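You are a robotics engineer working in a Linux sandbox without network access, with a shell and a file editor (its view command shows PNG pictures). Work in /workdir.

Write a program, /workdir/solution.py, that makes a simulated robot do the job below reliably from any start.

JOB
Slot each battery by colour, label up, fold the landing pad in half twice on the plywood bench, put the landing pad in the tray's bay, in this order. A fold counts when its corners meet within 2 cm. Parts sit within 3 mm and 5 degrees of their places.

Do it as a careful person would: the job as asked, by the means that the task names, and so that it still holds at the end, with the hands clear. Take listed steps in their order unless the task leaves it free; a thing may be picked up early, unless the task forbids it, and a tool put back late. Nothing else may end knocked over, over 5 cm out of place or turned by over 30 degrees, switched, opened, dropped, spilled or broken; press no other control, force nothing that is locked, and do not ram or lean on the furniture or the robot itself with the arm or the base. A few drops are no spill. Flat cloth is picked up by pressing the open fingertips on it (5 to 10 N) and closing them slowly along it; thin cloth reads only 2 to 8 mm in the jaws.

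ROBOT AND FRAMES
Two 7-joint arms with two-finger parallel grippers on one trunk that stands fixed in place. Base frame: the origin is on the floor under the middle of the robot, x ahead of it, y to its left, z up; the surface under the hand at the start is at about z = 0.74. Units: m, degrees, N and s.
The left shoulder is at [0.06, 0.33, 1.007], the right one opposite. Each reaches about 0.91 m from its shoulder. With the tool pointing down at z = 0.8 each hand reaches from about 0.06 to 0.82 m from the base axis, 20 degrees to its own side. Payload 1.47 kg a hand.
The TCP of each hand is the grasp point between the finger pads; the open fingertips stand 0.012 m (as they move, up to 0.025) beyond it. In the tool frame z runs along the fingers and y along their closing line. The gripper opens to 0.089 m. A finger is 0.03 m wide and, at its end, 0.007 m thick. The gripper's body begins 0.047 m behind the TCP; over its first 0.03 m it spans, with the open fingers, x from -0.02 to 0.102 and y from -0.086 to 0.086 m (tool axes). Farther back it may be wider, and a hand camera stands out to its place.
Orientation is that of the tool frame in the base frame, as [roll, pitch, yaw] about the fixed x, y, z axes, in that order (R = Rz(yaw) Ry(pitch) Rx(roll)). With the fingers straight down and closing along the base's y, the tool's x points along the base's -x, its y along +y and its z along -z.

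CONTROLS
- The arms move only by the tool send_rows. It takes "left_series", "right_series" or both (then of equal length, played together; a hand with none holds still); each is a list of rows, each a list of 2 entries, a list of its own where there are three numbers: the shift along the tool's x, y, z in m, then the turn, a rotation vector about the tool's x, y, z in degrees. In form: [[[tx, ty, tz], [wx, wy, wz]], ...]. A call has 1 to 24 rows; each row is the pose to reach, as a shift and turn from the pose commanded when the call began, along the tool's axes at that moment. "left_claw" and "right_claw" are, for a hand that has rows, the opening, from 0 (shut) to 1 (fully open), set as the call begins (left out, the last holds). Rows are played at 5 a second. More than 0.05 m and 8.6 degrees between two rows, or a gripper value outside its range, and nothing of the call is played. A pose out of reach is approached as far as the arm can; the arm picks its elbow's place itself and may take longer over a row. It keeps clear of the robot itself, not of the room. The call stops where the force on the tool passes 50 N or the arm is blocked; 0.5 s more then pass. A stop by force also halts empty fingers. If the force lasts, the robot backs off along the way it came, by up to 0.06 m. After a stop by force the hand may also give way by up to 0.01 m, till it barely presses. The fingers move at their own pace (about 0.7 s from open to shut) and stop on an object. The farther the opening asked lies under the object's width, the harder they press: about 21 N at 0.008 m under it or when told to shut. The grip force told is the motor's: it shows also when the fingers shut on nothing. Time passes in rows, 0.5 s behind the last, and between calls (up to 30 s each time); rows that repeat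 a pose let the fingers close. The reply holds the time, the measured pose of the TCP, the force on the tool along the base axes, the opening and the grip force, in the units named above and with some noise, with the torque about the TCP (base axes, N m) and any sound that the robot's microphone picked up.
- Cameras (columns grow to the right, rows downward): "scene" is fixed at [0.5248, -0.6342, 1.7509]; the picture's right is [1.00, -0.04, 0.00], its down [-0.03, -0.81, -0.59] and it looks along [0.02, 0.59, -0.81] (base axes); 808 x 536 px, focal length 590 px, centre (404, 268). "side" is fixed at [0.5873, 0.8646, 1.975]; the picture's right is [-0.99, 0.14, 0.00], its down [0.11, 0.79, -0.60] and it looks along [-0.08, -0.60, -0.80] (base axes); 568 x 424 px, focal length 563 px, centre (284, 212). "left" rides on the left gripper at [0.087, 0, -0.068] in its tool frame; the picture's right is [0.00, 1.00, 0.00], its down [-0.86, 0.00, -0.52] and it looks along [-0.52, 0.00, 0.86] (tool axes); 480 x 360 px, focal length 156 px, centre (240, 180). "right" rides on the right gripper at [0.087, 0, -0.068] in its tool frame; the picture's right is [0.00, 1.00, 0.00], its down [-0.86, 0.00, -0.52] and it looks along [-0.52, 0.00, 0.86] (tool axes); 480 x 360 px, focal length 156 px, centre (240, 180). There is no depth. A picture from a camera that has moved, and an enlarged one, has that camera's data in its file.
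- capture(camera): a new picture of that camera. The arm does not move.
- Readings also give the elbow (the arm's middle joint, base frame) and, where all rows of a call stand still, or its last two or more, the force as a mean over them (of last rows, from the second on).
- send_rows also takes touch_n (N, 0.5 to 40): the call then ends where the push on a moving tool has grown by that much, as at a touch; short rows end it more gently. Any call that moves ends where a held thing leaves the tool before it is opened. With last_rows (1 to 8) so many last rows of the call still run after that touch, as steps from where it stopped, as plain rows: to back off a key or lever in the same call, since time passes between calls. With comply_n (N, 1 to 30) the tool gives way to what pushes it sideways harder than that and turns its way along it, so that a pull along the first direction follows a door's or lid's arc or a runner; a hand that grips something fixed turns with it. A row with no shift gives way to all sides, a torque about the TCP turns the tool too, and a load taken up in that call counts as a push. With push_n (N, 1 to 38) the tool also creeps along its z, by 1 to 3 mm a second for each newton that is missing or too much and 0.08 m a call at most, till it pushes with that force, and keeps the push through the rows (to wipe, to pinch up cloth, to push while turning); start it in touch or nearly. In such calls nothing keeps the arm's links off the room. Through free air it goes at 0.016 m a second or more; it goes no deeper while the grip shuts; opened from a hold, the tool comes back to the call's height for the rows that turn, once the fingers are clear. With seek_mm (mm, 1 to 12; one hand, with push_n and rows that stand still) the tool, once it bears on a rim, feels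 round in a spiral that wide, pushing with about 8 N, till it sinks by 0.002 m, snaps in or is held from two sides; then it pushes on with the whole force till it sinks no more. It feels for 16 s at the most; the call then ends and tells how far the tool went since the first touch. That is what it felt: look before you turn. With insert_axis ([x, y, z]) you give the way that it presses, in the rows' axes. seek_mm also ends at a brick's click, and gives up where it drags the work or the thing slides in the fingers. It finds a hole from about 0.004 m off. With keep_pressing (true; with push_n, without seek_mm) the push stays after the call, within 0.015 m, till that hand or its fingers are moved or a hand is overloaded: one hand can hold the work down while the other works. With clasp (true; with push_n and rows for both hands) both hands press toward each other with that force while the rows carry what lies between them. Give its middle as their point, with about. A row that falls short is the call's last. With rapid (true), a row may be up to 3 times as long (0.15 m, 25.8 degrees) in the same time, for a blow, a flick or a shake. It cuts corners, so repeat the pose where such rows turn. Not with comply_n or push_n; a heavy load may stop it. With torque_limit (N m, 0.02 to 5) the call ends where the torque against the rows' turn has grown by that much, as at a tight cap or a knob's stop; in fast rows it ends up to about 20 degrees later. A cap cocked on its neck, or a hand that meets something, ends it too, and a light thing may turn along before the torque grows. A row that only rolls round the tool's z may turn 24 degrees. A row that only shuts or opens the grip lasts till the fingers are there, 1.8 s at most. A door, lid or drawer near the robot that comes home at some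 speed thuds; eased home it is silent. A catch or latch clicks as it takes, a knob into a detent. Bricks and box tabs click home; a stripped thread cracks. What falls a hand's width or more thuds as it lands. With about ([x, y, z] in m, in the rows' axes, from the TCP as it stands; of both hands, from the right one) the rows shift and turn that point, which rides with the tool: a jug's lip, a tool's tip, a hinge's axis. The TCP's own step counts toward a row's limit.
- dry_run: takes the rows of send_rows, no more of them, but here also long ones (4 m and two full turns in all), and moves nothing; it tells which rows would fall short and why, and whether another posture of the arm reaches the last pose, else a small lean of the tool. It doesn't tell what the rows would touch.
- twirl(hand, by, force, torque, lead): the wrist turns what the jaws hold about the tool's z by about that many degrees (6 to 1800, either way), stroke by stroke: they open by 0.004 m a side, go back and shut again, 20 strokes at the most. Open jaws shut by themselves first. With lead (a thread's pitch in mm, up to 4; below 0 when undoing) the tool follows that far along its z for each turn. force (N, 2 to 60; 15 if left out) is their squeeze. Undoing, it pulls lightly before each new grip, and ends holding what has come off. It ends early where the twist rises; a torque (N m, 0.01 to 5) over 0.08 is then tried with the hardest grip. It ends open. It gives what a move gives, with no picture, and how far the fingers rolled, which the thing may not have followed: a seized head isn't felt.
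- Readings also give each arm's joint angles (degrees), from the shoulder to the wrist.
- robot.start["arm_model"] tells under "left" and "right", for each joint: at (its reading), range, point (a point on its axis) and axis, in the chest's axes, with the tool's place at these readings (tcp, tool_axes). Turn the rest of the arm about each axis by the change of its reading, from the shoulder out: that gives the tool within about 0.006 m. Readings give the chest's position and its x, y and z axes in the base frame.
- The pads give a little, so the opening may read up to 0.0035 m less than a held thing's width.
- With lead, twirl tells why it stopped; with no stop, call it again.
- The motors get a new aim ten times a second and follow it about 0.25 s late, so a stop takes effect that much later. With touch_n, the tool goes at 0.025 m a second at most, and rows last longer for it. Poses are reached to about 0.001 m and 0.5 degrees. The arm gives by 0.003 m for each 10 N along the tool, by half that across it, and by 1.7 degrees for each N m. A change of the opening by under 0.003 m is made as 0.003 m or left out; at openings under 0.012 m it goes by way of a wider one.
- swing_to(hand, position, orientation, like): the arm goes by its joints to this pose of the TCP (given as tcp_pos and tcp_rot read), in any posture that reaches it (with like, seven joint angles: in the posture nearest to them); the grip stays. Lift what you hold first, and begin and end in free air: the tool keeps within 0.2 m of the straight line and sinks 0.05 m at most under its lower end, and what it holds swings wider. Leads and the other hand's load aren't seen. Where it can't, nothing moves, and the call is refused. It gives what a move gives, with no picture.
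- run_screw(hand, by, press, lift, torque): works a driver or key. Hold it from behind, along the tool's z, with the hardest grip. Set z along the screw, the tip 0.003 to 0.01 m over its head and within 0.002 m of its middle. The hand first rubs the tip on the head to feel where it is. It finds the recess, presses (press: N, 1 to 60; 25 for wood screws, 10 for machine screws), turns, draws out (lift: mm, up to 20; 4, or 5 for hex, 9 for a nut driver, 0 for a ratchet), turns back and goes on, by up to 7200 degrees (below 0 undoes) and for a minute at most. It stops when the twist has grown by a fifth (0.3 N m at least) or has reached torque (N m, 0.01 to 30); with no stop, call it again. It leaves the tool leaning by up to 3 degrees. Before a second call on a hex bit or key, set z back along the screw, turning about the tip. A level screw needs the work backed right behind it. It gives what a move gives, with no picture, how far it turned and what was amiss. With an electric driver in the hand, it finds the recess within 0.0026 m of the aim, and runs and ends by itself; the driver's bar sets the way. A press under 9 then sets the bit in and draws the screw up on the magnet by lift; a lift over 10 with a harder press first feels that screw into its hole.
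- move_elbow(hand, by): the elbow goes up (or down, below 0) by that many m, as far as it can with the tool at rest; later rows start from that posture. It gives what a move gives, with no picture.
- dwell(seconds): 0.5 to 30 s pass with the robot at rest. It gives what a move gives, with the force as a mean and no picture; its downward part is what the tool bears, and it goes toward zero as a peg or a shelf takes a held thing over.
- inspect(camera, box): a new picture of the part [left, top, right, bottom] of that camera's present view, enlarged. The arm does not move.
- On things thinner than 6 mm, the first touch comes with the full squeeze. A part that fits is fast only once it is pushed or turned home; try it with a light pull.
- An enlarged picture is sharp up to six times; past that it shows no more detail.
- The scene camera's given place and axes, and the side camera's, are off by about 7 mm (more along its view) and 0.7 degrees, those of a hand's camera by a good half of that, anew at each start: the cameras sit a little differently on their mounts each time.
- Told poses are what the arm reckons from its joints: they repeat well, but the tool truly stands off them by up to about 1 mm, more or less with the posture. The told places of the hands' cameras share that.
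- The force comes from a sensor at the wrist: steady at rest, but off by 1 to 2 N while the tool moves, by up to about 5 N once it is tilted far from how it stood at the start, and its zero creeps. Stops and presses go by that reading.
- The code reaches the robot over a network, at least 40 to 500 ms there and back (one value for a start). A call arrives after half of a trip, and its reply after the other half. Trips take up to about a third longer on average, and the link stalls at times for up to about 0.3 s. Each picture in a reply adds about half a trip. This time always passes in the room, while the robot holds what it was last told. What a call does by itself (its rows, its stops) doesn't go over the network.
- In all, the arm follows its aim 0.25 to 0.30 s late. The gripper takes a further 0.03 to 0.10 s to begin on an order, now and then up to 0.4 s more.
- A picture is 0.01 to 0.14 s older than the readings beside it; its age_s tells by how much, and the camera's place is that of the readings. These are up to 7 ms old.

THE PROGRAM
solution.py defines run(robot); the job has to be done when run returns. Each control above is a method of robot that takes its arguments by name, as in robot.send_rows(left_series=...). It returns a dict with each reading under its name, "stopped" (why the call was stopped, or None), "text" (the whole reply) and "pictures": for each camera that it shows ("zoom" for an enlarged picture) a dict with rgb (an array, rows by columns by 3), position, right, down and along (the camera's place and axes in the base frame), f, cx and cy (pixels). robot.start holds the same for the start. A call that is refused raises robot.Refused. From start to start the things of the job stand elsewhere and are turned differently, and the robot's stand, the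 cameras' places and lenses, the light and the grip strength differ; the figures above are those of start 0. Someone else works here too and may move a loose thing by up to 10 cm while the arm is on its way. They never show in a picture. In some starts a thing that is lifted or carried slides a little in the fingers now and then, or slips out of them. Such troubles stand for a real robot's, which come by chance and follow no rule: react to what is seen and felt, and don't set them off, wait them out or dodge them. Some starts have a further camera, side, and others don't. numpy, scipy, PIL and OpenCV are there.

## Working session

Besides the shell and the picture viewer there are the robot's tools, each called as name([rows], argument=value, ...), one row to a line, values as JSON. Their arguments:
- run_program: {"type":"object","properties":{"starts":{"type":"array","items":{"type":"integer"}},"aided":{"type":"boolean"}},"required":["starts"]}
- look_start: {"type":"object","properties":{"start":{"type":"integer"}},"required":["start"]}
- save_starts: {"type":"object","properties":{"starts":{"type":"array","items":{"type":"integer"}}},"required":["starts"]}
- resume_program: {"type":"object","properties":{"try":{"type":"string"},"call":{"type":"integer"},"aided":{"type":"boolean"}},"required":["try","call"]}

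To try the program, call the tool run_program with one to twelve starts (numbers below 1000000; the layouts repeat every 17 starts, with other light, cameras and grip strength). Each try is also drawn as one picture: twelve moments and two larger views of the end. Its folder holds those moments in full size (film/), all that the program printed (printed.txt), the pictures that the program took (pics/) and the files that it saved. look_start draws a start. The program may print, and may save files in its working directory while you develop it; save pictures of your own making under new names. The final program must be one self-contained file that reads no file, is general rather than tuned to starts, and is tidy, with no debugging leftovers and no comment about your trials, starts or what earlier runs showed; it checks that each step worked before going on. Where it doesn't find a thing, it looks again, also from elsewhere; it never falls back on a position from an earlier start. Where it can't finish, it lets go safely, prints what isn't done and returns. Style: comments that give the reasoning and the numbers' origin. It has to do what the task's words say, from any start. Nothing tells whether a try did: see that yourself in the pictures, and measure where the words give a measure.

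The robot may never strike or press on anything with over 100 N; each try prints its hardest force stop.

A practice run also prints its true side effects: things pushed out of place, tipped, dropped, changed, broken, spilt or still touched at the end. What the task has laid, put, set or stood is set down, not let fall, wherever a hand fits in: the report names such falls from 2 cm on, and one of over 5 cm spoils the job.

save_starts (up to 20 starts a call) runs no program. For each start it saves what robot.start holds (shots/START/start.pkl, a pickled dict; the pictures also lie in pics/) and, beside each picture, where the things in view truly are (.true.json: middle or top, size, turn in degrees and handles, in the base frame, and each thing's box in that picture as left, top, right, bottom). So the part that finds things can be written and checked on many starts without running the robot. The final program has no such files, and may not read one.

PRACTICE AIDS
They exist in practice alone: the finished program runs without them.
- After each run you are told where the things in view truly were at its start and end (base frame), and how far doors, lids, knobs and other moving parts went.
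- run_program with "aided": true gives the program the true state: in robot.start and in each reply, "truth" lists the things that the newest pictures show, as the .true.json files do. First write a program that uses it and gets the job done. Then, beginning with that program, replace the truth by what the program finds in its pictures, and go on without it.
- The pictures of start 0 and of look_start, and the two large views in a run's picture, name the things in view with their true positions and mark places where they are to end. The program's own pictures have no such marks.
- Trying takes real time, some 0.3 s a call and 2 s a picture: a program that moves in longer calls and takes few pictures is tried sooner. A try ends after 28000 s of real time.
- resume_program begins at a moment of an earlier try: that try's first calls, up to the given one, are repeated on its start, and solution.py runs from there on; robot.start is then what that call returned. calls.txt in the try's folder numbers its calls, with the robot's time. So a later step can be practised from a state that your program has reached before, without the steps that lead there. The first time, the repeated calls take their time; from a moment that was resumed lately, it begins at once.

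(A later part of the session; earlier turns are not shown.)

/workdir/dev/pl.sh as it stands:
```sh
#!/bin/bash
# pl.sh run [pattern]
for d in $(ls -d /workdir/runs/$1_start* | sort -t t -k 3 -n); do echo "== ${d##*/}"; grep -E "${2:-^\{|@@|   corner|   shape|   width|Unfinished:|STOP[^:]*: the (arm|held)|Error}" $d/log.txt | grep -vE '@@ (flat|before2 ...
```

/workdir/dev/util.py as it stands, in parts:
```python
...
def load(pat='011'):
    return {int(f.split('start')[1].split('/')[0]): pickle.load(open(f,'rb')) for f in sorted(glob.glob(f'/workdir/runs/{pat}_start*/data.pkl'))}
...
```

```bash
cd /workdir && cat src/a_head.py src/c_arms.py && cat dev/k.py dev/wrap.py dev/trace.py
```

```text
"""Slot the flight packs by colour, fold the landing pad twice, lay it in the tray's bay.

Lengths are in m and angles in degrees, in the base frame. All places come from the two hand
cameras; the constants are sizes of the things and of the robot.
"""
from collections import namedtuple
from itertools import product

import cv2
import numpy as np
from scipy.ndimage import gaussian_filter1d
from scipy.optimize import least_squares
from scipy.spatial.transform import Rotation

# The robot, from its data sheet.
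BENCH = 0.74
SHOULDER = {"left": np.array([0.06, 0.33]), "right": np.array([0.06, -0.33])}
SIDE = {"left": 1, "right": -1}
FULL_OPENING = 0.089
CAMERA_ON_TOOL = np.array([0.087, 0.0, -0.068])
TOOL_DOWN = Rotation.from_euler("xyz", [180, 0, 180], degrees=True)
TIP = 0.025      # nearly shut fingertips stand this far beyond the TCP
WRIST = 0.247    # from the TCP back to the wrist's middle
REACH = 0.69     # from a shoulder, tool straight down at the bench, less 2 cm to spare

# The things, as measured in plan views.
PACK = np.array([0.062, 0.034, 0.033])
LABEL_OFFSET = 0.0056                       # from the pack's middle, along it
FOAM = BENCH + 0.030                        # top of the foam, on which the colour strips lie
POCKET_FLOOR = BENCH + 0.016
BAY_FLOOR = BENCH + 0.004
TRAY_RIM = BENCH + 0.036
SLOT_Y = 0.074 * np.array([1.5, 0.5, -0.5, -1.5])
POCKET_X = 0.031                            # tray frame: origin amid the strips, x to the bay
TRAY_X, TRAY_Y = (-0.016, 0.344), (-0.155, 0.155)


class Unfinished(Exception):
    """A step that could not be made to work."""


# ---------------------------------------------------------------- arms

def hand_pose(xy, z, yaw, tilt=(0.0, 0.0)):
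    """A hand's pose: TCP, yaw from tool-down, and a tilt (rotation vector about base x, y).

    Yaw is not wrapped. It runs from 0 to 330 for the left wrist and from 0 to -330 for the
    right one, so that a straight line between two poses never meets the wrist's stop.
    """
    return np.r_[xy[:2], z, yaw, tilt]


def attitude(pose):
    return (Rotation.from_rotvec([pose[4], pose[5], 0], degrees=True)
            * Rotation.from_euler("z", pose[3], degrees=True) * TOOL_DOWN)


def pose_from(position, rotation, near_yaw):
    z = rotation.apply([0, 0, 1])
    tilt = np.array([z[1], -z[0], 0]) * np.arccos(np.clip(-z[2], -1, 1)) / (np.hypot(*z[:2]) + 1e-9)
    yaw = (Rotation.from_rotvec(-tilt) * rotation * TOOL_DOWN.inv()).as_rotvec(degrees=True)[2]
    return np.r_[position, near_yaw + wrapped(yaw - near_yaw), np.degrees(tilt[:2])]


def at_height(pose, z):
    return np.r_[pose[:2], z, pose[3:]]


def camera_at(place, yaw):
    """The upright hand pose that puts the hand's camera at a place."""
    tcp = place - attitude(hand_pose((0, 0), 0, yaw)).apply(CAMERA_ON_TOOL)
    return hand_pose(tcp, tcp[2], yaw)


def leaning(degrees, heading):
    """The tilt that points the fingers toward a heading and takes the wrist the other way."""
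    return degrees * np.array([np.sin(np.radians(heading)), -np.cos(np.radians(heading))])


def overreach(hand, pose):
    """By how much the wrist would be too far from the shoulder; below 0 where it isn't."""
    wrist = pose[:3] - attitude(pose).apply([0, 0, WRIST])
    return np.linalg.norm(wrist - np.r_[SHOULDER[hand], 1.007]) - REACH


def within_reach(hand, pose):
    """The pose, drawn toward the shoulder as far as need be."""
    pose = pose.copy()
    while overreach(hand, pose) > 0:
        pose[:2] += 0.01 * (SHOULDER[hand] - pose[:2])
    return pose


class Arms:
    """The robot's controls in terms of poses in the base frame, and its cameras as views."""

    def __init__(self, robot):
        self.robot, self.reply = robot, robot.start
        self.mounts = {camera: np.zeros(6) for camera in ("left", "right", "scene")}
        self.gains = {}
        self.aims = {hand: self.pose(hand) for hand in SIDE}

    def pose(self, hand):
        joints = self.reply[hand + "_joint angles"]
        rotation = Rotation.from_euler("xyz", self.reply[hand + "_tcp_rot"], degrees=True)
        # With the elbow up, joints 1, 3 and 7 are about upright and add up to the yaw.
        rough_yaw = SIDE[hand] * (180 + joints[6] - joints[0] - joints[2])
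        return pose_from(np.array(self.reply[hand + "_tcp_pos"]), rotation, rough_yaw)

    def width(self, hand):
        return self.reply[hand + "_grip_width"]

    def swing(self, hand, pose):
        """Go through free air into the elbow-up posture, in which the joints have most room."""
        x, y = pose[:2] - SHOULDER[hand]
        inward = -SIDE[hand] * np.degrees(np.arctan2(y, x))
        like = [inward, 0, 0, 110, 0, 70, SIDE[hand] * pose[3] - 180 + inward]
        self.reply = self.robot.swing_to(
            hand=hand, position=pose[:3].tolist(), like=[float(q) for q in like],
            orientation=attitude(pose).as_euler("xyz", degrees=True).tolist())
        self.aims[hand] = self.pose(hand)

    def play(self, poses, openings=None, **options):
        """One call: a row for each pose of each hand. Returns why it stopped early, or None."""
        for hand, series in poses.items():
            now = self.aims[hand]
            back = attitude(now).inv()
            options[hand + "_series"] = [
                [back.apply(pose[:3] - now[:3]).tolist(),
                 (back * attitude(pose)).as_rotvec(degrees=True).tolist()] for pose in series]
        for hand, opening in (openings or {}).items():
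            options[hand + "_claw"] = float(np.clip(opening / FULL_OPENING, 0, 1))
        self.reply = self.robot.send_rows(**options)
        stopped = self.reply["stopped"]
        for hand, series in poses.items():
            # Rows count from the commanded pose, round which the measured one jitters by a
            # millimetre. So keep the last row as the aim, unless the hand didn't get there.
            error = self.pose(hand) - series[-1]
            astray = np.linalg.norm(error[:3]) > 0.006 or np.linalg.norm(error[3:]) > 3
            self.aims[hand] = series[-1] + error * (1.0 if stopped or astray else 0.15)
        return stopped

    def go(self, paths, step=0.04, openings=None, **options):
        """Follow each hand's waypoints, in step with one another, by step (m) a row at most."""
        stops = np.array([[self.aims[hand], *path] for hand, path in paths.items()])
        rows = []
        for k in range(stops.shape[1] - 1):
            leg = stops[:, k + 1] - stops[:, k]
            count = 1 + int(max(np.linalg.norm(leg[:, :3], axis=1).max() / step,
                                np.linalg.norm(leg[:, 3:], axis=1).max() / 7.0))
            rows += [stops[:, k] + leg * (i + 1) / count for i in range(count)]
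        for first in range(0, len(rows), 24):
            series = np.array(rows[first:first + 24]).swapaxes(0, 1)
            stopped = self.play(dict(zip(paths, series)), openings, **options)
            if stopped:
                return stopped
        return None

    def move(self, hand, *path, opening=None, **options):
        openings = None if opening is None else {hand: opening}
        return self.go({hand: path}, openings=openings, **options)

    def set_opening(self, hand, opening):
        self.play({hand: [self.aims[hand]]}, {hand: opening})

    def travel(self, hand, pose, height, **options):
        """Up to a clear height, across, and down to the pose."""
        now = self.aims[hand]
        path = [at_height(now, height)] if now[2] < height - 0.005 else []
        if pose[2] < height - 0.005:
            path.append(at_height(pose, height))
        return self.move(hand, *path, pose, **options)

    def park(self, hand):
        """To the near side of the bench, clear of the other hand and of the work."""
        self.travel(hand, hand_pose((0.36, 0.45 * SIDE[hand]), 1.0, 90 * SIDE[hand]), 0.88)

    def look(self, camera, around=None, radius=0.0):
        """A new view: the whole picture, or enlarged on a level square around a point."""
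        picture = self.robot.capture(camera=camera)["pictures"][camera]
        if camera not in self.gains:
            self.gains[camera] = wood_gains(View(picture, self.mounts[camera], np.ones(3)))
        view = View(picture, self.mounts[camera], self.gains[camera])
        if around is None:
            return view
        square = np.array([[-1, -1, 0], [-1, 1, 0], [1, -1, 0], [1, 1, 0]]) * np.r_[radius * np.ones(2), 0]
        pixels, size = view.project(around[:3] + square), np.array(view.rgb.shape[1::-1])
        half = size / 2 * np.clip((np.ptp(pixels, axis=0) / size).max(), 1 / 6, 1)
        middle = np.clip((pixels.min(axis=0) + pixels.max(axis=0)) / 2, half, size - half)
        box = [int(v) for v in np.r_[middle - half, middle + half]]
        picture = self.robot.inspect(camera=camera, box=box)["pictures"]["zoom"]
        return View(picture, self.mounts[camera], self.gains[camera])


def calibrate(arms, hand, mark, pose, stations, span):
    """Find the error of a hand camera's mount, by seeing one mark from several sides.

    As told, the camera is several millimetres off, and a pocket leaves only one to spare.
    Returns the mark's pose, or None if the views don't agree: the mark may have been moved.
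    """
    views, sightings = [], []
    for station in stations:
        arms.move(hand, within_reach(hand, station))
        views.append(arms.look(hand, pose, span))
        hits = mark.search(views[-1], pose, 0.025, pose[2] + np.linspace(-0.014, 0.014, 5),
                           pose[3] + np.array([-4, 0, 4]), least=0.5)
        if not hits:
            return None
        sightings.append(mark.fit(views[-1], hits[0], (0, 1, 2, 3), (0.003, 0.002, 0.0015))[2])
    free = [0, 1, 3, 5, 6, 7, 8, 9, 10]
    pose, mount, _ = mark.solve(sightings, pose, free)
    sightings = [(view.remount(mount), *mark.edges(view, pose, 0.002)) for view in views]
    pose, mount, support = mark.solve(sightings, pose, free)
    if support < 0.6 * len(views) * len(mark.points):
        return None
    arms.mounts[hand] = mount
    return pose


KNOWN = [([0.646, -0.225], 21, {'left': [-0.0014, 0.0023, -0.003, 0.0515, -0.0955, -0.287], 'right': [0.0025, -0.0006, -0.0004, 0.643, -0.1038, 0.0307], 'scene': [0.0, 0.0, 0.0, 0.0, 0.0, 0.0]}), ([0.621, -0.187], 18, {'left': [-0.0008, 0.0004, -0.0022, 0.1914, -0.1512, 0.41], 'right': [0.0009, 0.0024, 0.01, 0.1438, -0.1806, -0.1316], 'scene': [0.0, 0.0, 0.0, 0.0, 0.0, 0.0]}), ([0.656, -0.137], 27, {'left': [-0.0, -0.0013, 0.0092, 0.3508, -0.1342, 0.0451], 'right': [-0.0016, -0.0024, -0.0041, -0.0153, -0.1267, 0.256], 'scene': [0.0, 0.0, 0.0, 0.0, 0.0, 0.0]}), ([0.628, -0.166], 26, {'left': [0.0043, 0.0033, 0.0032, 0.5757, -0.2583, -0.1058], 'right': [-0.0016, -0.0001, 0.0018, 0.2049, -0.2499, -0.0151], 'scene': [0.0, 0.0, 0.0, 0.0, 0.0, 0.0]}), ([0.632, -0.166], 22, {'left': [0.0019, 0.002, 0.0033, 0.8674, -0.2291, -0.0953], 'right': [0.0007, 0.0043, 0.0063, 0.4351, -0.0892, 0.3081], 'scene': [0.0, 0.0, 0.0, 0.0, 0.0, 0.0]}), ([0.635, -0.203], 23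, {'left': [0.0008, 0.0028, 0.0014, -0.0814, -0.1843, -0.118], 'right': [0.0041, 0.0002, -0.0015, 0.2811, -0.324, 0.3959], 'scene': [0.0, 0.0, 0.0, 0.0, 0.0, 0.0]}), ([0.624, -0.235], 33, {'left': [0.0049, 0.0001, -0.0012, 0.0151, -0.1709, -0.3779], 'right': [-0.0027, -0.0012, -0.0051, 0.0977, -0.2125, 0.2446], 'scene': [0.0, 0.0, 0.0, 0.0, 0.0, 0.0]}), ([0.667, -0.139], 31, {'left': [-0.0037, -0.0007, 0.0004, -0.0938, -0.1683, -0.1658], 'right': [-0.0021, -0.0011, 0.0041, -0.1201, -0.2799, 0.156], 'scene': [0.0, 0.0, 0.0, 0.0, 0.0, 0.0]})]

def resumed(robot):
    arms = Arms(robot); robot.capture(camera='scene')
    g = true('green')['centre'][:2]
    _, start, m = min(KNOWN, key=lambda r: np.linalg.norm(np.subtract(r[0], g)))
    arms.mounts = {k: np.array(v) for k, v in m.items()}
    PROXY.start['truth'] = PROXY.truth
    return arms, start



# ======================= dev wrapper (not part of the final program)
import pickle as _pk, traceback as _tb, builtins as _bi
np.set_printoptions(precision=4, suppress=True, linewidth=220)
_LOG = open('log.txt', 'w')
def log(*a):
    _bi.print(*a, file=_LOG); _LOG.flush()
class _Proxy:
    def __init__(s, robot):
        s._r = robot; s.start = dict(robot.start); s.Refused = robot.Refused; s.n = 0; s.pics = {}; s.truth = robot.start.get('truth')
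    def __getattr__(s, name):
        def call(**kw):
            import sys
            f = sys._getframe(1); chain = []
            while f and f.f_code.co_name != 'run' and len(chain) < 8:
                chain.append(f.f_code.co_name); f = f.f_back
            r = getattr(s._r, name)(**kw); s.n += 1
            if 'truth' in r: s.truth = r['truth']
            where = '<'.join(c for c in chain if c not in ('play', 'go', 'move', 'travel', 'w', 'slot_one', 'slot_packs'))
            if r.get('pictures'):
                for k, p in r['pictures'].items(): s.pics[s.n] = dict(pic=p, cam=kw.get('camera'), truth=r.get('truth'), where=where)
                log(f'#{s.n} {name} {kw} [{where}]')
            elif 'time_s' in r:
                hs = [h for h in ('left', 'right') if h+'_series' in kw or kw.get('hand') == h]
                opt = {k: (round(v, 2) if isinstance(v, float) else v) for k, v in kw.items() if not k.endswith('series') and k not in ('like', 'position', 'orientation', 'hand')}
                log(f"#{s.n} {r['time_s']} {name if name != 'send_rows' else ''} [{where}] {opt}", *[f"{h[0]}: {r[h+'_tcp_pos']} {r[h+'_tcp_rot']} F{r[h+'_ft_force']} w{r[h+'_grip_width']}/{r[h+'_finger_force']}" for h in hs], ('STOP ' + str(r['stopped'])[11:75]) if r['stopped'] else '', r.get('sound', '') or '')
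                if 'sound' in r['text']: log('      SOUND', [t for t in r['text'].split(chr(10)) if 'sound' in t])
            return r
        return call
def true(name):
    for t in PROXY.truth or []:
        if t['name'].startswith(name): return t
_run = run
def run(robot):
    global PROXY
    PROXY = _Proxy(robot)
    try:
        (DEV if 'DEV' in globals() else _run)(PROXY)
    except BaseException:
        log(_tb.format_exc()); _bi.print(_tb.format_exc()[-150:])
    finally:
        _pk.dump(PROXY.pics, open('pics.pkl', 'wb'))
def _short(v):
    if isinstance(v, View): return 'View'
    if isinstance(v, np.ndarray): return str(v) if v.size < 30 else f'arr{v.shape}'
    if isinstance(v, (Arms,)): return ''
    if isinstance(v, dict): return '{'+', '.join(f'{k}: {_short(x)}' for k, x in v.items())+'}'
    if type(v).__name__ == 'Tray': return 'Tray'+_short(v.pose)
    if isinstance(v, (list, tuple)): return '('+', '.join(_short(x) for x in v[:8])+')'
    if isinstance(v, float): return f'{v:.4f}'
    return str(v)[:80]
def _trace(name, owner=None):
    g = globals()
    if owner is None and name not in g: return
    f = getattr(owner, name) if owner else g[name]
    def w(*a, **k):
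        r = f(*a, **k); log('  >>', name, _short(r)); return r
    w.__name__ = name
    setattr(owner, name, w) if owner else g.__setitem__(name, w)
for _n in TRACE if 'TRACE' in globals() else ('find_tray survey calibrate look_closely choose_grip take bring_nearer carry_and_insert is_slotted refind_tray'.split()): _trace(_n)
if 'TRACE' not in globals():
    _fit = Mark.fit
    def _fit2(self, view, pose, *a, **k):
        r = _fit(self, view, pose, *a, **k); log('     fit', 'L' if self is LABEL else 'S', (r[0]-pose)*[1e3,1e3,1e3,1,1], r[1]); return r
    Mark.fit = _fit2
```

```bash
cd /workdir && cat src/b_vision.py src/d_packs.py
```

```text
# ---------------------------------------------------------------- pictures

def axes_of(pose):
    """Rows x, y, z of a flat thing whose pose is (x, y, z, yaw, pitch)."""
    return Rotation.from_euler("ZY", pose[3:5], degrees=True).as_matrix().T


def point_on(pose, x, y=0.0, z=0.0):
    return pose[:3] + np.array([x, y, z]) @ axes_of(pose)


def wrapped(angle, period=360.0):
    return (angle + period / 2) % period - period / 2


class View:
    """A picture with its camera, corrected by the mount's error (shift, rotation vector)."""

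    def __init__(self, picture, mount, gains):
        self.rgb = picture["rgb"].astype(np.float32) * np.float32(gains)
        self.f = picture["f"]
        self.centre = np.array([picture["cx"], picture["cy"]]) - 0.5
        self.told_place = np.array(picture["position"])
        self.told_axes = np.array([picture[name] for name in ("right", "down", "along")])
        self.remount(mount)

    def remount(self, mount):
        self.mount = mount
        self.place = self.told_place + mount[:3] @ self.told_axes
        self.axes = Rotation.from_rotvec(-mount[3:], degrees=True).as_matrix() @ self.told_axes
        return self

    def project(self, points):
        d = (points - self.place) @ self.axes.T
        return self.centre + self.f * d[..., :2] / np.maximum(d[..., 2:], 1e-3)

    def on_plane(self, pixels, origin, normal):
        rays = (pixels - self.centre) / self.f @ self.axes[:2] + self.axes[2]
        return self.place + rays * ((origin - self.place) @ normal / (rays @ normal))[..., None]

    def sample(self, points):
        """Colours at a 2-D array of points; NaN outside the picture."""
        uv = self.project(points).astype(np.float32)
        return cv2.remap(self.rgb, uv[..., 0], uv[..., 1], cv2.INTER_LINEAR,
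                         borderValue=(np.nan,) * 3)

    def plan(self, pose, xs, ys, cell):
        """The colours and the points of a grid laid in the plane of a pose."""
        x, y = (np.arange(lo + cell / 2, hi, cell) for lo, hi in (xs, ys))
        axes = axes_of(pose)
        points = pose[:3] + x[:, None, None] * axes[0] + y[None, :, None] * axes[1]
        return self.sample(points), points

    def colour(self, pose, xs, ys):
        rgb = self.plan(pose, xs, ys, 0.001)[0].reshape(-1, 3)
        rgb = rgb[np.isfinite(rgb[:, 0])]
        return np.median(rgb, axis=0) if len(rgb) else np.ones(3)


def chroma(rgb):
    """Colour apart from brightness: (0, 0) for grey."""
    r, g, b = np.moveaxis(np.log(np.maximum(rgb, 4.0)), -1, 0)
    return np.stack([r - g, b - g], axis=-1)


def paint(rgb):
    """High on white, pink, green and blue, even in shadow; low on black and on yellow print."""
    r, g, b = np.moveaxis(rgb, -1, 0)
    return b + 2 * np.abs(r - 1.2 * g + 0.2 * b) + np.maximum(b - g, 0)


def wood_gains(view):
    """Channel gains that give the bench, the commonest bright thing in view, plywood's colour."""
    rgb = view.plan(np.array([0, 0, BENCH, 0, 0]), (0.3, 0.95), (-0.7, 0.5), 0.005)[0]
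    rgb = rgb[np.isfinite(rgb[..., 0])]
    rgb = rgb[rgb[:, 1] > 0.75 * np.percentile(rgb[:, 1], 75)]
    return np.array([190.0, 155.0, 110.0]) / np.median(rgb, axis=0)


def slopes(image, faint):
    """Gradients scaled to unit length, so that glare and shadow don't matter, unless faint."""
    image = cv2.GaussianBlur(image, (0, 0), 0.6)
    g = np.nan_to_num(np.dstack(np.gradient(image)))
    return (g / np.sqrt((g ** 2).sum(axis=2, keepdims=True) + faint ** 2)).astype(np.float32)


class Mark:
    """A flat pattern of known size: rectangles on a plain ground, each (x0, x1, y0, y1, shade).

    All of them make the template by which it is found; the sides of the first few, which are
    sharp, then give its pose to a fraction of a millimetre.
    """

    def __init__(self, ground, rectangles, sharp):
        self.ground, self.rectangles = ground, rectangles
        self.darker = ground[4] > rectangles[0][4]
        points, normals = [], []
        for x0, x1, y0, y1, _ in rectangles[:sharp]:
            for t in np.linspace(0.15, 0.85, 4):
                x, y = x0 + t * (x1 - x0), y0 + t * (y1 - y0)
                points += [(x0, y, 0), (x1, y, 0), (x, y0, 0), (x, y1, 0)]
                normals += [(-1, 0, 0), (1, 0, 0), (0, -1, 0), (0, 1, 0)]
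        self.points, self.normals = np.array(points), np.array(normals, float)

    def template(self, cell):
        x0, x1, y0, y1, shade = self.ground
        x, y = (np.arange(lo + cell / 2, hi, cell) for lo, hi in ((x0, x1), (y0, y1)))
        image = np.full((len(x), len(y)), shade, np.float32)
        for a, b, c, d, tone in self.rectangles:
            cover = np.outer(*(np.clip(np.minimum(t - lo, hi - t) / cell + 0.5, 0, 1)
                               for t, lo, hi in ((x, a, b), (y, c, d))))
            image += cover * (tone - image)
        g = np.dstack(np.gradient(image))
        return (g / np.linalg.norm(g, axis=2).sum()).astype(np.float32)

    def search(self, view, middle, radius, heights, yaws, cell=0.001, least=0.58):
        """Level poses, best first, at which the picture's slopes agree with the template's."""
        template, (x0, x1, y0, y1, _) = self.template(cell), self.ground
        found = []
        for z, yaw in product(heights, yaws):
            pose = np.r_[middle[:2], z, yaw, 0.0]
            rgb, points = view.plan(pose, (x0 - radius, x1 + radius),
                                    (y0 - radius, y1 + radius), cell)
            # The strongest channel is high for every paint, blue too, and low for black.
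            score = cv2.matchTemplate(slopes(rgb.max(axis=2), 4.0), template, cv2.TM_CCORR)
            peaks = (score > least) & (score == cv2.dilate(score, np.ones((9, 9))))
            corner = np.array([x0 + cell / 2, y0 + cell / 2, 0]) @ axes_of(pose)
            found += [(score[i, j], np.r_[points[i, j] - corner, yaw, 0.0])
                      for i, j in np.argwhere(peaks)]
        return [pose for _, pose in sorted(found, key=lambda hit: -hit[0])]

    def edges(self, view, pose, reach, cone=90):
        """Pixels of the steepest step within reach of each edge point, and which are real.

        Only points within cone degrees of straight below the camera count.
        """
        axes = axes_of(pose)
        points, normals = pose[:3] + self.points @ axes, self.normals @ axes
        across = np.linspace(-1.3, 1.3, 53) * reach
        lines = points[:, None] + across[None, :, None] * normals[:, None]
        along = np.cross(normals, axes[2])[:, None]
        profile = paint(np.mean([view.sample(lines + t * along)
                                 for t in np.linspace(-0.002, 0.002, 7)], axis=0))
        rays = view.place - points
        steep = rays[:, 2] > np.cos(np.radians(cone)) * np.linalg.norm(rays, axis=1)
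        inside = np.isfinite(profile).all(axis=1) & steep
        profile = np.nan_to_num(profile) * (1 if self.darker else -1)
        slope = gaussian_filter1d(profile, 2.0, axis=1, order=1)
        row, best = np.arange(len(points)), slope[:, 6:-6].argmax(axis=1) + 6
        a, b, c = (slope[row, best + k] for k in (-1, 0, 1))
        between = np.clip(0.5 * (a - c) / np.minimum(a - 2 * b + c, -1e-6), -1, 1)
        shift = across[best] + between * (across[1] - across[0])
        step = profile[row, best + 6] - profile[row, best - 6]
        return view.project(points + shift[:, None] * normals), inside & (step > 8)

    def solve(self, sightings, pose, free):
        """Least squares over the free ones of the pose's 5 and the mount's 6 numbers.

        Returns the pose, the mount, and how many edge points fit to 0.5 mm.
        """
        unit = np.r_[[0.004] * 3, 4.0, 4.0, [0.004] * 3, [0.4] * 3]
        first = np.r_[pose, sightings[0][0].mount]

        def state(step):
            x = first.copy()
            x[free] += step * unit[free]
            return x

        def misfit(step):
            x = state(step)
            axes, errors = axes_of(x), []
            for view, pixels, real in sightings:
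                seen = (view.remount(x[5:]).on_plane(pixels, x[:3], axes[2]) - x[:3]) @ axes.T
                errors.append(((seen - self.points) * self.normals).sum(axis=1)[real])
            # The mount's error is about one unit in each number, which serves as its prior.
            return np.r_[np.concatenate(errors) / 0.00025, x[5:] / unit[5:], 0.1 * step]

        step = np.zeros(len(free))
        for loss in ("soft_l1", "cauchy"):
            step = least_squares(misfit, step, loss=loss).x
        x = state(step)
        return x[:5], x[5:], int((np.abs(misfit(step)[:-6 - len(free)]) < 2).sum())

    def fit(self, view, pose, free=(0, 1, 3), reaches=(0.0025, 0.002, 0.0015), cone=90):
        """The refined pose, the number of edge points that bear it out, and those points."""
        for reach in reaches:
            sighting = (view, *self.edges(view, pose, reach, cone))
            pose, _, support = self.solve([sighting], pose, list(free))
        return pose, support, sighting


# Four bright strips on black foam; a black label with a line of yellow print on a bright pack.
STRIPS = Mark((-0.013, 0.06, -0.148, 0.148, 0.0),
              [(-0.0081, 0.0081, y - 0.0291, y + 0.0291, 1.0) for y in SLOT_Y], sharp=4)
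YELLOW_PRINT = (-0.0166, 0.0166, -0.009, -0.0023)
LABEL = Mark((-0.035, 0.024, -0.0165, 0.0165, 1.0),
             [(-0.01923, 0.01923, -0.01382, 0.01382, 0.0), YELLOW_PRINT + (0.8,),
              (-0.0166, 0.0035, 0.004, 0.008, 0.4)], sharp=1)

Pack = namedtuple("Pack", "label slot")


def middle_of(label):
    """The middle of a pack's top, from its label's pose."""
    return point_on(label, -LABEL_OFFSET)


def slot_for(rgb, strip_chromas):
    """The strip that has this colour. Glare pales a colour but keeps its hue."""
    c = chroma(rgb)
    errors = [np.linalg.norm(c - s * np.clip(c @ s / (s @ s + 1e-9), 0.3, 1.6))
              for s in strip_chromas]
    return int(np.argmin(errors))


def packs_in(view, middle, radius, strip_chromas, floors=(BENCH,)):
    """The packs that lie label up on one of the floors, within radius of a point."""
    packs = []
    for label in LABEL.search(view, middle, radius, np.add(floors, PACK[2]), range(0, 360, 8)):
        if any(np.linalg.norm(label[:2] - pack.label[:2]) < 0.03 for pack in packs):
            continue
        ink, black = (view.plan(label, YELLOW_PRINT[:2], ys, 0.001)[0].mean(axis=(0, 1))
                      for ys in (YELLOW_PRINT[2:], (0.0, 0.012)))
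        body = view.colour(label, (-0.032, -0.022), (-0.012, 0.012))
        ink_yellow, black_yellow = (rgb[:2].min() - rgb[2] for rgb in (ink, black))
        if ink_yellow > black_yellow + 20 and black_yellow < 15 and black.max() < 0.8 * body.max():
            packs.append(Pack(label, slot_for(body, strip_chromas)))
    return packs


# ---------------------------------------------------------------- the packs

Tray = namedtuple("Tray", "pose chromas")
Grip = namedtuple("Grip", "hand pose width")

HOVER = BENCH + 0.11    # the fingertips clear a slotted pack by 4 cm; the camera sees 33 deg aslant
GRIP_BELOW_TOP = 0.016  # a slotted pack stands 19 mm out of the foam
CARRY_FLOOR = TRAY_RIM + 0.007   # a carried pack's underside: low, so that a slip does no harm
LANE_X = -0.075         # in the tray's frame: bare bench between the tray and the robot
# Places of the right camera, 0.3 m over the packs, that between them see all the bench aslant.
SURVEY = [(0.42, -0.03), (0.42, 0.17), (0.42, -0.3), (0.6, 0.05), (0.58, 0.22), (0.62, -0.25),
          (0.3, 0.0)]


def find_tray(arms):
    """Find the colour strips, and calibrate the right camera on them."""
    for xy in ((0.56, -0.25), (0.52, -0.45), (0.52, -0.05)):
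        arms.swing("right", hand_pose(xy, 1.02, -180))
        hits = STRIPS.search(arms.look("right"), np.array(xy), 0.35, [FOAM], range(-42, 43, 3),
                             cell=0.002)
        if not hits:
            continue
        stations = [camera_at(point_on(hits[0], *offset), yaw) for offset, yaw in (
            ((0, -0.06, 0.27), -270), ((0.02, 0, 0.19), -180), ((0.03, 0.15, 0.15), -90),
            ((0, 0.06, 0.27), -90))]
        pose = calibrate(arms, "right", STRIPS, hits[0], stations, (0.04, 0.16))
        if pose is not None:
            view = arms.look("right")
            return Tray(pose, [chroma(view.colour(pose, (-0.005, 0.005), (y - 0.02, y + 0.02)))
                               for y in SLOT_Y])
    raise Unfinished("I can't find the tray")


def survey(arms, tray, wanted, near=None):
    """Look from place after place till the wanted packs are seen: {slot: label pose}."""
    spots = SURVEY if near is None else [near[:2] + (-0.08, 0.12), near[:2] + (0.05, 0.15)] + SURVEY
    found = {}
    for x, y in spots:
        station = within_reach("right", camera_at(np.array([x, y, BENCH + 0.33]), -90))
        arms.travel("right", station, HOVER, opening=FULL_OPENING)
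        view = arms.look("right")
        for pack in packs_in(view, view.place[:2] + (0.1, -0.08), 0.25, tray.chromas):
            found.setdefault(pack.slot, pack.label)
        if set(wanted) <= set(found):
            break
    return {slot: found[slot] for slot in wanted if slot in found}


def calibrate_left(arms, labels):
    """Calibrate the left camera on the label that is nearest to it. True if that worked."""
    label = min(labels.values(), key=lambda pose: np.linalg.norm(pose[:2] - SHOULDER["left"]))
    stations = [camera_at(label[:3] + (-0.1, -0.04, 0.2), 90)]
    stations += [hand_pose(label, HOVER, yaw) for yaw in (90, 180, 270)]
    arms.park("right")
    done = calibrate(arms, "left", LABEL, label, stations, 0.05) is not None
    arms.park("left")
    return done


def outside(points, pose, xs, ys):
    """How far the nearest of some points lies outside a rectangle in the frame of a pose."""
    x, y, _ = ((points - pose[:3]) @ axes_of(np.r_[pose[:4], 0]).T).T
    return np.maximum(np.maximum(xs[0] - x, x - xs[1]), np.maximum(ys[0] - y, y - ys[1])).min()


def finger_room(grip, tray, others):
    """The gap between the open fingers (30 by 7 mm) and the tray or the other packs."""
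    half = grip.width / 2 + 0.007
    corners = [(x, y, TIP) for x in (-0.015, 0, 0.015) for y in (-half - 0.007, -half, half, half + 0.007)]
    points = grip.pose[:3] + attitude(grip.pose).apply(corners)
    gaps = [outside(points, np.r_[middle_of(label), label[3:]], (-0.031, 0.031), (-0.017, 0.017))
            for label in others]
    if grip.pose[2] - TIP < FOAM:
        gaps.append(outside(points, tray.pose, TRAY_X, TRAY_Y))
    return min(gaps, default=1.0)


def grips_on(label):
    """All grips on a pack. The first is the one for slotting: right hand, upright, across it.

    The others only serve to bring it nearer: by its ends, with the left hand, or leaning round
    the jaws' closing line, which keeps the pads flat on the pack and adds up to 0.14 m of reach.
    """
    top = middle_of(label)
    for lean, hand, turn in product((0, 20, 35), ("right", "left"), (0, 180, 90, 270)):
        yaw = 90 * SIDE[hand] + wrapped(label[3] - 90, 180) + SIDE[hand] * turn
        yaw = SIDE[hand] * (SIDE[hand] * yaw % 360)
        if abs(yaw) < 300:
            pose = hand_pose(top, 0, yaw, leaning(lean, yaw + 180))
            pose[:3] = top - (0, 0, GRIP_BELOW_TOP) - attitude(pose).apply([0, 0, TIP])
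            yield Grip(hand, pose, PACK[0] if turn % 180 else PACK[1])


def choose_grip(label, tray, others):
    """The first grip within reach that has room for the fingers, and its place in that order."""
    grips = [(rank, grip) for rank, grip in enumerate(grips_on(label))
             if overreach(grip.hand, grip.pose) < 0]
    if not grips:
        raise Unfinished("a pack lies out of reach")
    return max(grips, key=lambda item: (min(finger_room(item[1], tray, others), 0.001), -item[0]))


def look_closely(arms, tray, slot, label):
    """The label's exact pose, seen from the right hand hovering over it; None if it is gone."""
    yaw = -90 + wrapped(label[3] - 90, 180)
    station = hand_pose(middle_of(label), HOVER + label[2] - BENCH - PACK[2], yaw)
    if overreach("right", station) > 0:
        station = within_reach("right", hand_pose(station, station[2] + 0.03, -90))
    arms.travel("right", station, HOVER, opening=0.048)
    view = arms.look("right", label, 0.06)
    for pack in packs_in(view, label, 0.04, tray.chromas, (BENCH, POCKET_FLOOR, FOAM)):
        if pack.slot == slot:
            pose, support, _ = LABEL.fit(view, pack.label, (0, 1, 2, 3, 4))
            if abs(pose[2] - BENCH - PACK[2]) < 0.003:
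                pose, support, _ = LABEL.fit(view, np.r_[pose[:2], BENCH + PACK[2], pose[3], 0])
            return pose if support >= 10 else None
    return None


def take(arms, grip):
    """Lower the open fingers round a pack and shut them. True if they hold its width."""
    hand, above = grip.hand, at_height(grip.pose, grip.pose[2] + 0.03)
    arms.travel(hand, above, max(HOVER, above[2]), opening=grip.width + 0.014)
    if not arms.move(hand, grip.pose, grip.pose, touch_n=4):
        arms.set_opening(hand, 0)
        if abs(arms.width(hand) - grip.width) < 0.004:
            return True
    let_go(arms, hand, grip.width)
    return False


def let_go(arms, hand, width):
    arms.set_opening(hand, width + 0.011)
    arms.move(hand, at_height(arms.aims[hand], max(HOVER, arms.aims[hand][2] + 0.03)))


def set_down(arms, grip):
    """Lower the held pack till the bench takes it, and let go."""
    if arms.width(grip.hand) > 0.02:
        arms.move(grip.hand, at_height(arms.aims[grip.hand], BENCH + 0.035), step=0.005, touch_n=3)
    let_go(arms, grip.hand, grip.width)


def bring_nearer(arms, tray, grip, label):
    """Move a pack that is awkward to take onto the lane. Returns where it should be now."""
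    spot = point_on(tray.pose, LANE_X - 0.02, TRAY_Y[1])
    if grip.hand == "left":
        spot[1] = max(spot[1], -0.15)
        arms.park("right")
    if take(arms, grip):
        high = at_height(grip.pose, grip.pose[2] + POCKET_FLOOR + PACK[2] + 0.008 - (label[2] - PACK[2]))
        there = high + np.r_[spot[:2] - middle_of(label)[:2], np.zeros(4)]
        arms.move(grip.hand, high, np.r_[there[0], high[1:]], there, step=0.03)
        label = label + np.r_[arms.pose(grip.hand)[:2] - grip.pose[:2], np.zeros(3)]
        label[2] = BENCH + PACK[2]
        set_down(arms, grip)
    if grip.hand == "left":
        arms.park("left")
    return label


def seated(tray_pose, slot, floor=POCKET_FLOOR):
    """The label's pose when the pack is on this floor at its pocket, readable from the robot."""
    pocket = point_on(tray_pose, POCKET_X, SLOT_Y[slot] - LABEL_OFFSET)
    return np.r_[pocket[:2], floor + PACK[2], tray_pose[3] - 90, 0]


class Held:
    """A pack in the right hand. The jaws square and centre it; the hover told the rest."""

    def __init__(self, arms, label):
        self.arms, pose = arms, arms.pose("right")
        self.turn = round((label[3] - pose[3]) / 180) * 180
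        self.offset = attitude(pose).inv().apply(label[:3] - pose[:3]) * (1, 0, 1)

    def label(self):
        pose = self.arms.pose("right")
        return np.r_[pose[:3] + attitude(pose).apply(self.offset), pose[3] + self.turn, 0]

    def hand_for(self, label):
        pose = hand_pose(label, label[2], (label[3] - self.turn) % 360 - 360)
        pose[:3] -= attitude(pose).apply(self.offset)
        return pose

    def look(self):
        """A view of the pack and what is below it; None if it has slid or is gone."""
        if self.arms.width("right") < 0.02:
            return None
        expected = self.label()
        view = self.arms.look("right", expected, 0.06)
        seen, support, _ = LABEL.fit(view, expected, (0, 1), (0.003, 0.002, 0.0015))
        along, across, _ = attitude(self.arms.pose("right")).inv().apply(seen[:3] - expected[:3])
        if support < 8 or abs(along) > 0.0015 or abs(across) > 0.002:
            return None
        # Sideways it can't have moved: that is the camera's own error, which the strips share.
        self.offset[1] += across
        return view


def carry_and_insert(arms, tray, slot, held):
    """Carry the held pack along the lane and lower it into its pocket. True if it went in."""
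    over = held.hand_for(seated(tray.pose, slot, CARRY_FLOOR))
    lane = hand_pose(point_on(tray.pose, LANE_X, SLOT_Y[slot]), over[2], over[3])
    start = at_height(arms.aims["right"], max(over[2], arms.aims["right"][2] + 0.02))
    corner = hand_pose((lane[0], start[1]), start[2], lane[3])
    if arms.move("right", start, corner, lane, step=0.03) or held.look() is None:
        return False
    top = held.hand_for(seated(tray.pose, slot, FOAM + 0.005))
    stopped = arms.move("right", over, top, step=0.03)
    for _ in range(3):
        view = None if stopped else held.look()
        if view is None:
            break
        # Strips seen more aslant than 42 degrees are partly behind the fingers.
        pose, support, _ = STRIPS.fit(view, tray.pose, (0, 1), cone=42)
        if support < 5:
            break
        top = held.hand_for(seated(pose, slot, FOAM + 0.005))
        bottom = held.hand_for(seated(pose, slot))
        arms.move("right", top, top)
        arms.move("right", at_height(bottom, bottom[2] - 0.003), step=0.003, touch_n=3)
        if arms.pose("right")[2] < bottom[2] + 0.004:
            let_go(arms, "right", PACK[1])
            return True
        stopped = arms.move("right", top)
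    if arms.width("right") > 0.02:
        high = over[2] + 0.015
        arms.move("right", at_height(arms.aims["right"], high), at_height(lane, high), step=0.03)
    return False


def is_slotted(tray, slot, label):
    """Within 2.5 mm and 4 degrees of its place, a little inside what the job allows."""
    goal = seated(tray.pose, slot)
    return (label is not None and abs(wrapped(label[3] - goal[3], 180)) < 4 and abs(label[4]) < 4
            and np.abs(middle_of(label) - middle_of(goal)).max() < 0.0025)


def refind_tray(arms, tray):
    """The tray as it stands now: it is light, and a touch can shift it."""
    arms.travel("right", camera_at(point_on(tray.pose, -0.02, 0.1, 0.22), -90), HOVER)
    view = arms.look("right", tray.pose, (0.1, 0.2))
    hits = STRIPS.search(view, tray.pose, 0.12, [FOAM], tray.pose[3] + np.arange(-30, 31, 2),
                         cell=0.0015)
    return tray._replace(pose=STRIPS.fit(view, hits[0])[0]) if hits else find_tray(arms)


def slot_one(arms, tray, slot, labels):
    """One try at one pack. Updates labels with where it was last seen; True once it is in."""
    label = look_closely(arms, tray, slot, labels[slot])
    if label is None:
        labels.update(survey(arms, tray, [slot], labels[slot]))
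        return False
    labels[slot] = label
    if is_slotted(tray, slot, label):
        return True
    rank, grip = choose_grip(label, tray, [labels[k] for k in labels if k != slot])
    if rank > 0 or abs(label[4]) > 2:
        labels[slot] = bring_nearer(arms, tray, grip, label)
    elif take(arms, grip):
        held = Held(arms, label)
        if carry_and_insert(arms, tray, slot, held):
            labels[slot] = seated(tray.pose, slot)
            return is_slotted(tray, slot, look_closely(arms, tray, slot, labels[slot]))
        labels[slot] = np.r_[held.label()[:2], BENCH + PACK[2], held.label()[3:]]
        set_down(arms, grip)
    return False


def slot_packs(arms, tray):
    """Slot all four packs, the nearest first so that none is carried over another."""
    slots = range(len(SLOT_Y))
    for _ in range(3):
        labels = survey(arms, tray, slots)
        if labels and calibrate_left(arms, labels):
            break
    else:
        raise Unfinished("I can't make out the packs")
    todo = list(slots)
    for _ in range(30):
        if not todo:
            return tray
        labels.update(survey(arms, tray, [k for k in todo if k not in labels]) if set(todo) - set(labels) else {})
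        seen = [k for k in todo if k in labels]
        if not seen:
            break
        slot = min(seen, key=lambda k: labels[k][0])
        if slot_one(arms, tray, slot, labels):
            todo.remove(slot)
        else:
            tray = refind_tray(arms, tray)
    raise Unfinished(f"{len(todo)} of the packs aren't in their slots")
```

View /workdir/start0/pics/000_scene.png

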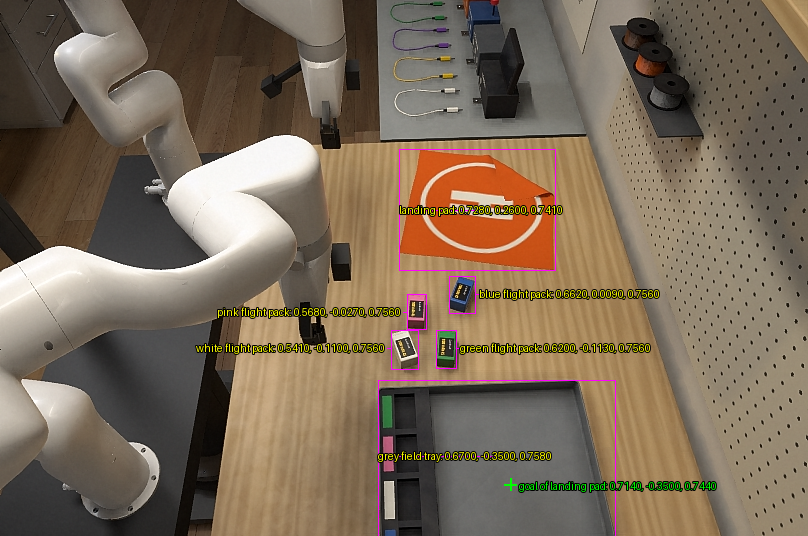

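```bash
cd /workdir && awk '/^def take_left_end/,/^def take_spine/' runs/037_start21/solution.py | head -70; W=130 dev/pl.sh 037 '@@|   width'; python - <<'E'
import json
t=json.load(open('shots/0/'+[f for f in __import__('os').listdir('shots/0') if 'true' in f][0])) if any('true' in f for f in __import__('os').listdir('shots/0')) else None
if t is None:
    import glob; t=json.load(open(glob.glob('shots/0/pics/*scene*true*')[0]))
for x in (t if isinstance(t,list) else t.get('things',t)):
    if 'landing' in str(x): print(x)
E
```

```text
def take_left_end(arms, near):
    """Pinch both corners of the strip's left end and lift them a little. Returns its outline."""
    for attempt in range(6):
        arms.travel("right", hand_pose(near + 0.22 * unit(SKEW - 30), 0.9, SKEW - 180), ON_CLOTH)
        strip = look_down(arms, "left", near, SKEW)
        near, turn = strip.middle, SKEW + wrapped(strip.turn - SKEW, 90)
        if not has_shape(strip, (PAD / 2, PAD)):
            raise Unfinished("the landing pad doesn't lie as it should after the first fold")
        corners = [corner(strip, turn + 135), corner(strip, turn + 45)]
        poses = astride(corners[0], turn, -0.015, 0.83)
        arms.move("left", poses["left"], opening=PINCH)
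        arms.move("right", at_height(poses["right"], 0.86), poses["right"], opening=PINCH)
        corners = [corner_near(arms, hand, expected, turn + 90 + 45 * SIDE[hand])
                   for hand, expected in zip(SIDE, corners)]
        if any(seen is None for seen in corners):
            continue
        turn = turn_of(*corners) - 90
        poses = astride(corners[0], turn, OUT1 - PINCH / 2, 0.79,
                        np.linalg.norm(np.subtract(*corners)) - 0.028)
        y = unit(turn + 90)
        follow(arms, [poses])
        pinch(arms, poses, PINCH)
        follow(arms, [shifted(poses, -0.02 * y, 0.815)], 0.015)
        if both_hold(arms) and not left_behind(arms, turn):
            return strip._replace(turn=SKEW + wrapped(strip.turn - SKEW, 90))
        follow(arms, [shifted(poses, 0 * y, BENCH + TIP + 0.01)], 0.01)
        release(arms, SIDE)
    raise Unfinished("I can't get hold of both layers of the landing pad")


def fold_to_right(arms, near):
    """The second fold: the strip's left end onto its right end. Returns the middle of the pad."""
    strip = take_left_end(arms, near)
    x, y = frame(strip.turn)
    poses, target = dict(arms.aims), corner(strip, strip.turn - 135)

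    def station(to_go, z):
        shift = target + (0.014 + LAND2[0]) * x + (LAND2[1] + to_go) * y - poses["left"][:2]
        return shifted(poses, shift, z)

    way = (poses["left"][:2] - station(0, 0)["left"][:2]) @ y
    follow(arms, [station(way - 0.025, 0.855), station(way / 2, 0.875)])
    # The pinch may have slid the strip by some millimetres, so look where its end is now.
    seen = corner_near(arms, "left", target, strip.turn - 135)
    target = target if seen is None else seen
    follow(arms, [station(0.05, 0.845), station(0, 0.794)])
    follow(arms, [station(0, 0.782)], 0.008)
    release(arms, SIDE, 0.05)
    arms.travel("right", hand_pose(target + 0.3 * x, 0.9, SKEW - 180), ON_CLOTH)
    pat(arms, "left", target + 0.012 * (x + y), SKEW)
    arms.park("left")
    return target + PAD / 4 * (x + y)


def take_spine(arms, near, floor):
== 037_start18
@@ hem [0.3395 0.095 ]
   width 0.004 0.002
@@ fold_toward_robot C1-C2 [7,0,1] C0-C3 [2,2,0] C3-C2 [14,335,0] C2 [252,-53,741] pairs 7 3 open 0.5
   width 0.0036 0.0052
   width left_behind False
@@ take_left_end C1-C2 [7,0,1] C0-C3 [-3,1,7] C3-C2 [9,286,43] C2 [260,-45,741] pairs 7 8 open 0.45
@@ before_pat C1 [0,1,0] C0 [6,36,7] C3 [11,35,4] C2 [257,-40,741] MAX 37 open 0.25 top 0.762
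@@ pat C1 [-1,1,0] C0 [8,45,4] C3 [13,46,4] C2 [257,-40,741] MAX 48 open 0.25 top 0.762
   width 0.006
   width 0.0075
@@ before_pat C1 [-15,7,0] C0 [-17,-7,8] C3 [-3,10,14] C2 [651,-492,745] MAX 23 open 0.21 top 0.787
@@ pat C1 [-15,7,0] C0 [-17,-7,9] C3 [-3,9,13] C2 [651,-492,745] MAX 22 open 0.21 top 0.787
== 037_start21
@@ hem [0.3355 0.095 ]
   width 0.0039 0.0035
@@ fold_toward_robot C1-C2 [0,4,0] C0-C3 [3,3,1] C3-C2 [8,336,0] C2 [251,-54,741] pairs 4 4 open 0.51
   width 0.0051 0.0043
   width left_behind False
@@ take_left_end C1-C2 [-4,7,0] C0-C3 [-4,1,1] C3-C2 [0,285,45] C2 [263,-46,741] pairs 8 4 open 0.44
@@ before_pat C1 [-6,7,0] C0 [3,-17,10] C3 [10,9,17] C2 [261,-44,741] MAX 28 open 0.28 top 0.76
@@ pat C1 [-7,8,0] C0 [2,-15,10] C3 [10,10,15] C2 [261,-45,741] MAX 27 open 0.28 top 0.76
   width 0.007
@@ before_pat C1 [-14,7,0] C0 [-4,-17,9] C3 [6,10,18] C2 [636,-514,745] MAX 30 open 0.26 top 0.778
@@ pat C1 [-15,7,0] C0 [-4,-19,6] C3 [6,9,18] C2 [636,-514,745] MAX 32 open 0.26 top 0.778
== 037_start22
@@ hem [0.3355 0.095 ]
   width 0.0029 0.0029
@@ fold_toward_robot C1-C2 [19,-26,1] C0-C3 [-39,-21,7] C3-C2 [87,325,0] C2 [240,-37,741] pairs 32 45 open 0.52
== 037_start23
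@@ hem [0.3355 0.095 ]
   width 0.0024 0.0048
@@ fold_toward_robot C1-C2 [5,4,4] C0-C3 [1,2,5] C3-C2 [9,335,0] C2 [249,-56,741] pairs 7 5 open 0.51
   width 0.0085 0.0031
   width left_behind True
   width 0.0031 0.0048
   width left_behind False
@@ take_left_end C1-C2 [-1,8,3] C0-C3 [-10,2,10] C3-C2 [16,283,48] C2 [260,-36,741] pairs 9 15 open 0.43
@@ before_pat C1 [-4,8,2] C0 [1,56,5] C3 [11,47,4] C2 [260,-33,741] MAX 56 open 0.24 top 0.773
@@ pat C1 [-5,7,0] C0 [0,56,6] C3 [10,47,4] C2 [260,-33,741] MAX 56 open 0.24 top 0.773
   width 0.0099
   width 0.0065
@@ before_pat C1 [1,3,1] C0 [15,-44,8] C3 [25,-10,15] C2 [646,-506,745] MAX 50 open 0.26 top 0.782
@@ pat C1 [1,3,1] C0 [14,-45,5] C3 [25,-9,15] C2 [646,-506,745] MAX 50 open 0.27 top 0.782
== 037_start26
@@ hem [0.3395 0.095 ]
   width 0.004 0.0024
@@ fold_toward_robot C1-C2 [3,2,1] C0-C3 [2,0,0] C3-C2 [8,337,0] C2 [253,-58,741] pairs 3 2 open 0.51
   width 0.0044 0.0052
   width left_behind False
@@ take_left_end C1-C2 [3,3,1] C0-C3 [-9,0,-2] C3-C2 [5,292,49] C2 [262,-52,741] pairs 4 10 open 0.45
@@ before_pat C1 [-5,3,0] C0 [4,53,9] C3 [13,56,4] C2 [262,-50,741] MAX 57 open 0.25 top 0.779
@@ pat C1 [-5,4,0] C0 [4,54,8] C3 [11,58,4] C2 [261,-51,741] MAX 60 open 0.25 top 0.777
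   width 0.0068
   width 0.0068
@@ before_pat C1 [-14,-3,0] C0 [-11,-20,8] C3 [0,0,15] C2 [649,-435,745] MAX 24 open 0.22 top 0.784
@@ pat C1 [-14,-4,0] C0 [-11,-20,9] C3 [-1,-1,11] C2 [649,-435,745] MAX 25 open 0.22 top 0.783
== 037_start27
@@ hem [0.3355 0.095 ]
   width 0.0031 0.0024
@@ fold_toward_robot C1-C2 [-2,3,0] C0-C3 [2,2,2] C3-C2 [9,335,0] C2 [250,-54,741] pairs 3 4 open 0.51
   width 0.0037 0.0024
   width left_behind False
@@ take_left_end C1-C2 [-2,3,0] C0-C3 [-6,1,5] C3-C2 [3,288,46] C2 [259,-47,741] pairs 4 8 open 0.45
@@ before_pat C1 [-4,3,0] C0 [1,-19,11] C3 [8,4,18] C2 [258,-47,741] MAX 26 open 0.28 top 0.759
@@ pat C1 [-4,2,0] C0 [0,-21,9] C3 [8,2,17] C2 [258,-47,741] MAX 25 open 0.28 top 0.758
   width 0.0065
@@ before_pat C1 [-11,2,0] C0 [-7,-14,13] C3 [2,10,18] C2 [639,-464,745] MAX 26 open 0.25 top 0.778
@@ pat C1 [-11,2,0] C0 [-6,-17,9] C3 [0,8,17] C2 [639,-464,745] MAX 27 open 0.25 top 0.778
== 037_start31
@@ hem [0.3355 0.095 ]
   width 0.0052 0.0036
@@ fold_toward_robot C1-C2 [4,3,1] C0-C3 [3,2,1] C3-C2 [13,338,0] C2 [246,-55,741] pairs 5 3 open 0.51
   width 0.0032 0.0028
   width left_behind False
@@ take_left_end C1-C2 [1,8,1] C0-C3 [-5,1,7] C3-C2 [9,287,46] C2 [257,-46,741] pairs 8 9 open 0.44
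@@ before_pat C1 [-5,7,0] C0 [0,-17,14] C3 [7,6,17] C2 [257,-46,741] MAX 29 open 0.27 top 0.761
@@ pat C1 [-5,7,0] C0 [1,-20,13] C3 [7,4,15] C2 [256,-50,741] MAX 31 open 0.27 top 0.761
   width 0.0112
   width 0.0036
   width 0.0088
   width 0.0036
   width 0.0048
@@ before_pat C1 [-10,14,0] C0 [-9,41,17] C3 [-3,89,16] C2 [638,-488,745] MAX 90 open 0.27 top 0.793
@@ pat C1 [-10,14,0] C0 [-9,42,17] C3 [-3,89,16] C2 [638,-488,745] MAX 90 open 0.27 top 0.793
== 037_start33
@@ hem [0.3355 0.095 ]
   width 0.0038 0.0024
@@ fold_toward_robot C1-C2 [-7,8,1] C0-C3 [-10,-1,11] C3-C2 [28,334,0] C2 [273,-43,741] pairs 10 15 open 0.51
   width 0.0035 0.0088
   width left_behind False
@@ take_left_end C1-C2 [-9,10,1] C0-C3 [-15,2,7] C3-C2 [17,283,45] C2 [287,-40,741] pairs 13 17 open 0.44
@@ before_pat C1 [-11,10,0] C0 [-11,2,15] C3 [11,26,16] C2 [286,-40,741] MAX 33 open 0.26 top 0.769
@@ pat C1 [-14,9,0] C0 [-13,0,14] C3 [9,26,14] C2 [287,-41,741] MAX 34 open 0.26 top 0.769
   width 0.0077
   width 0.0046
@@ before_pat C1 [-10,28,0] C0 [-24,10,15] C3 [-9,46,18] C2 [658,-529,745] MAX 50 open 0.25 top 0.782
@@ pat C1 [-11,27,0] C0 [-25,5,8] C3 [-11,46,18] C2 [659,-529,745] MAX 51 open 0.25 top 0.782
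{'name': 'landing pad', 'centre': [0.728, 0.26, 0.741], 'corners': [[0.539, 0.133, 0.741], [0.864, 0.073, 0.741], [0.898, 0.283, 0.75], [0.603, 0.454, 0.741]], 'top_z': 0.752, 'own_corners': [[0.603, 0.454, 0.741], [0.539, 0.133, 0.741], [0.864, 0.073, 0.741], [0.789, 0.272, 0.741]], 'lies_open': 0.88, 'box': [399, 149, 555, 270]}
```

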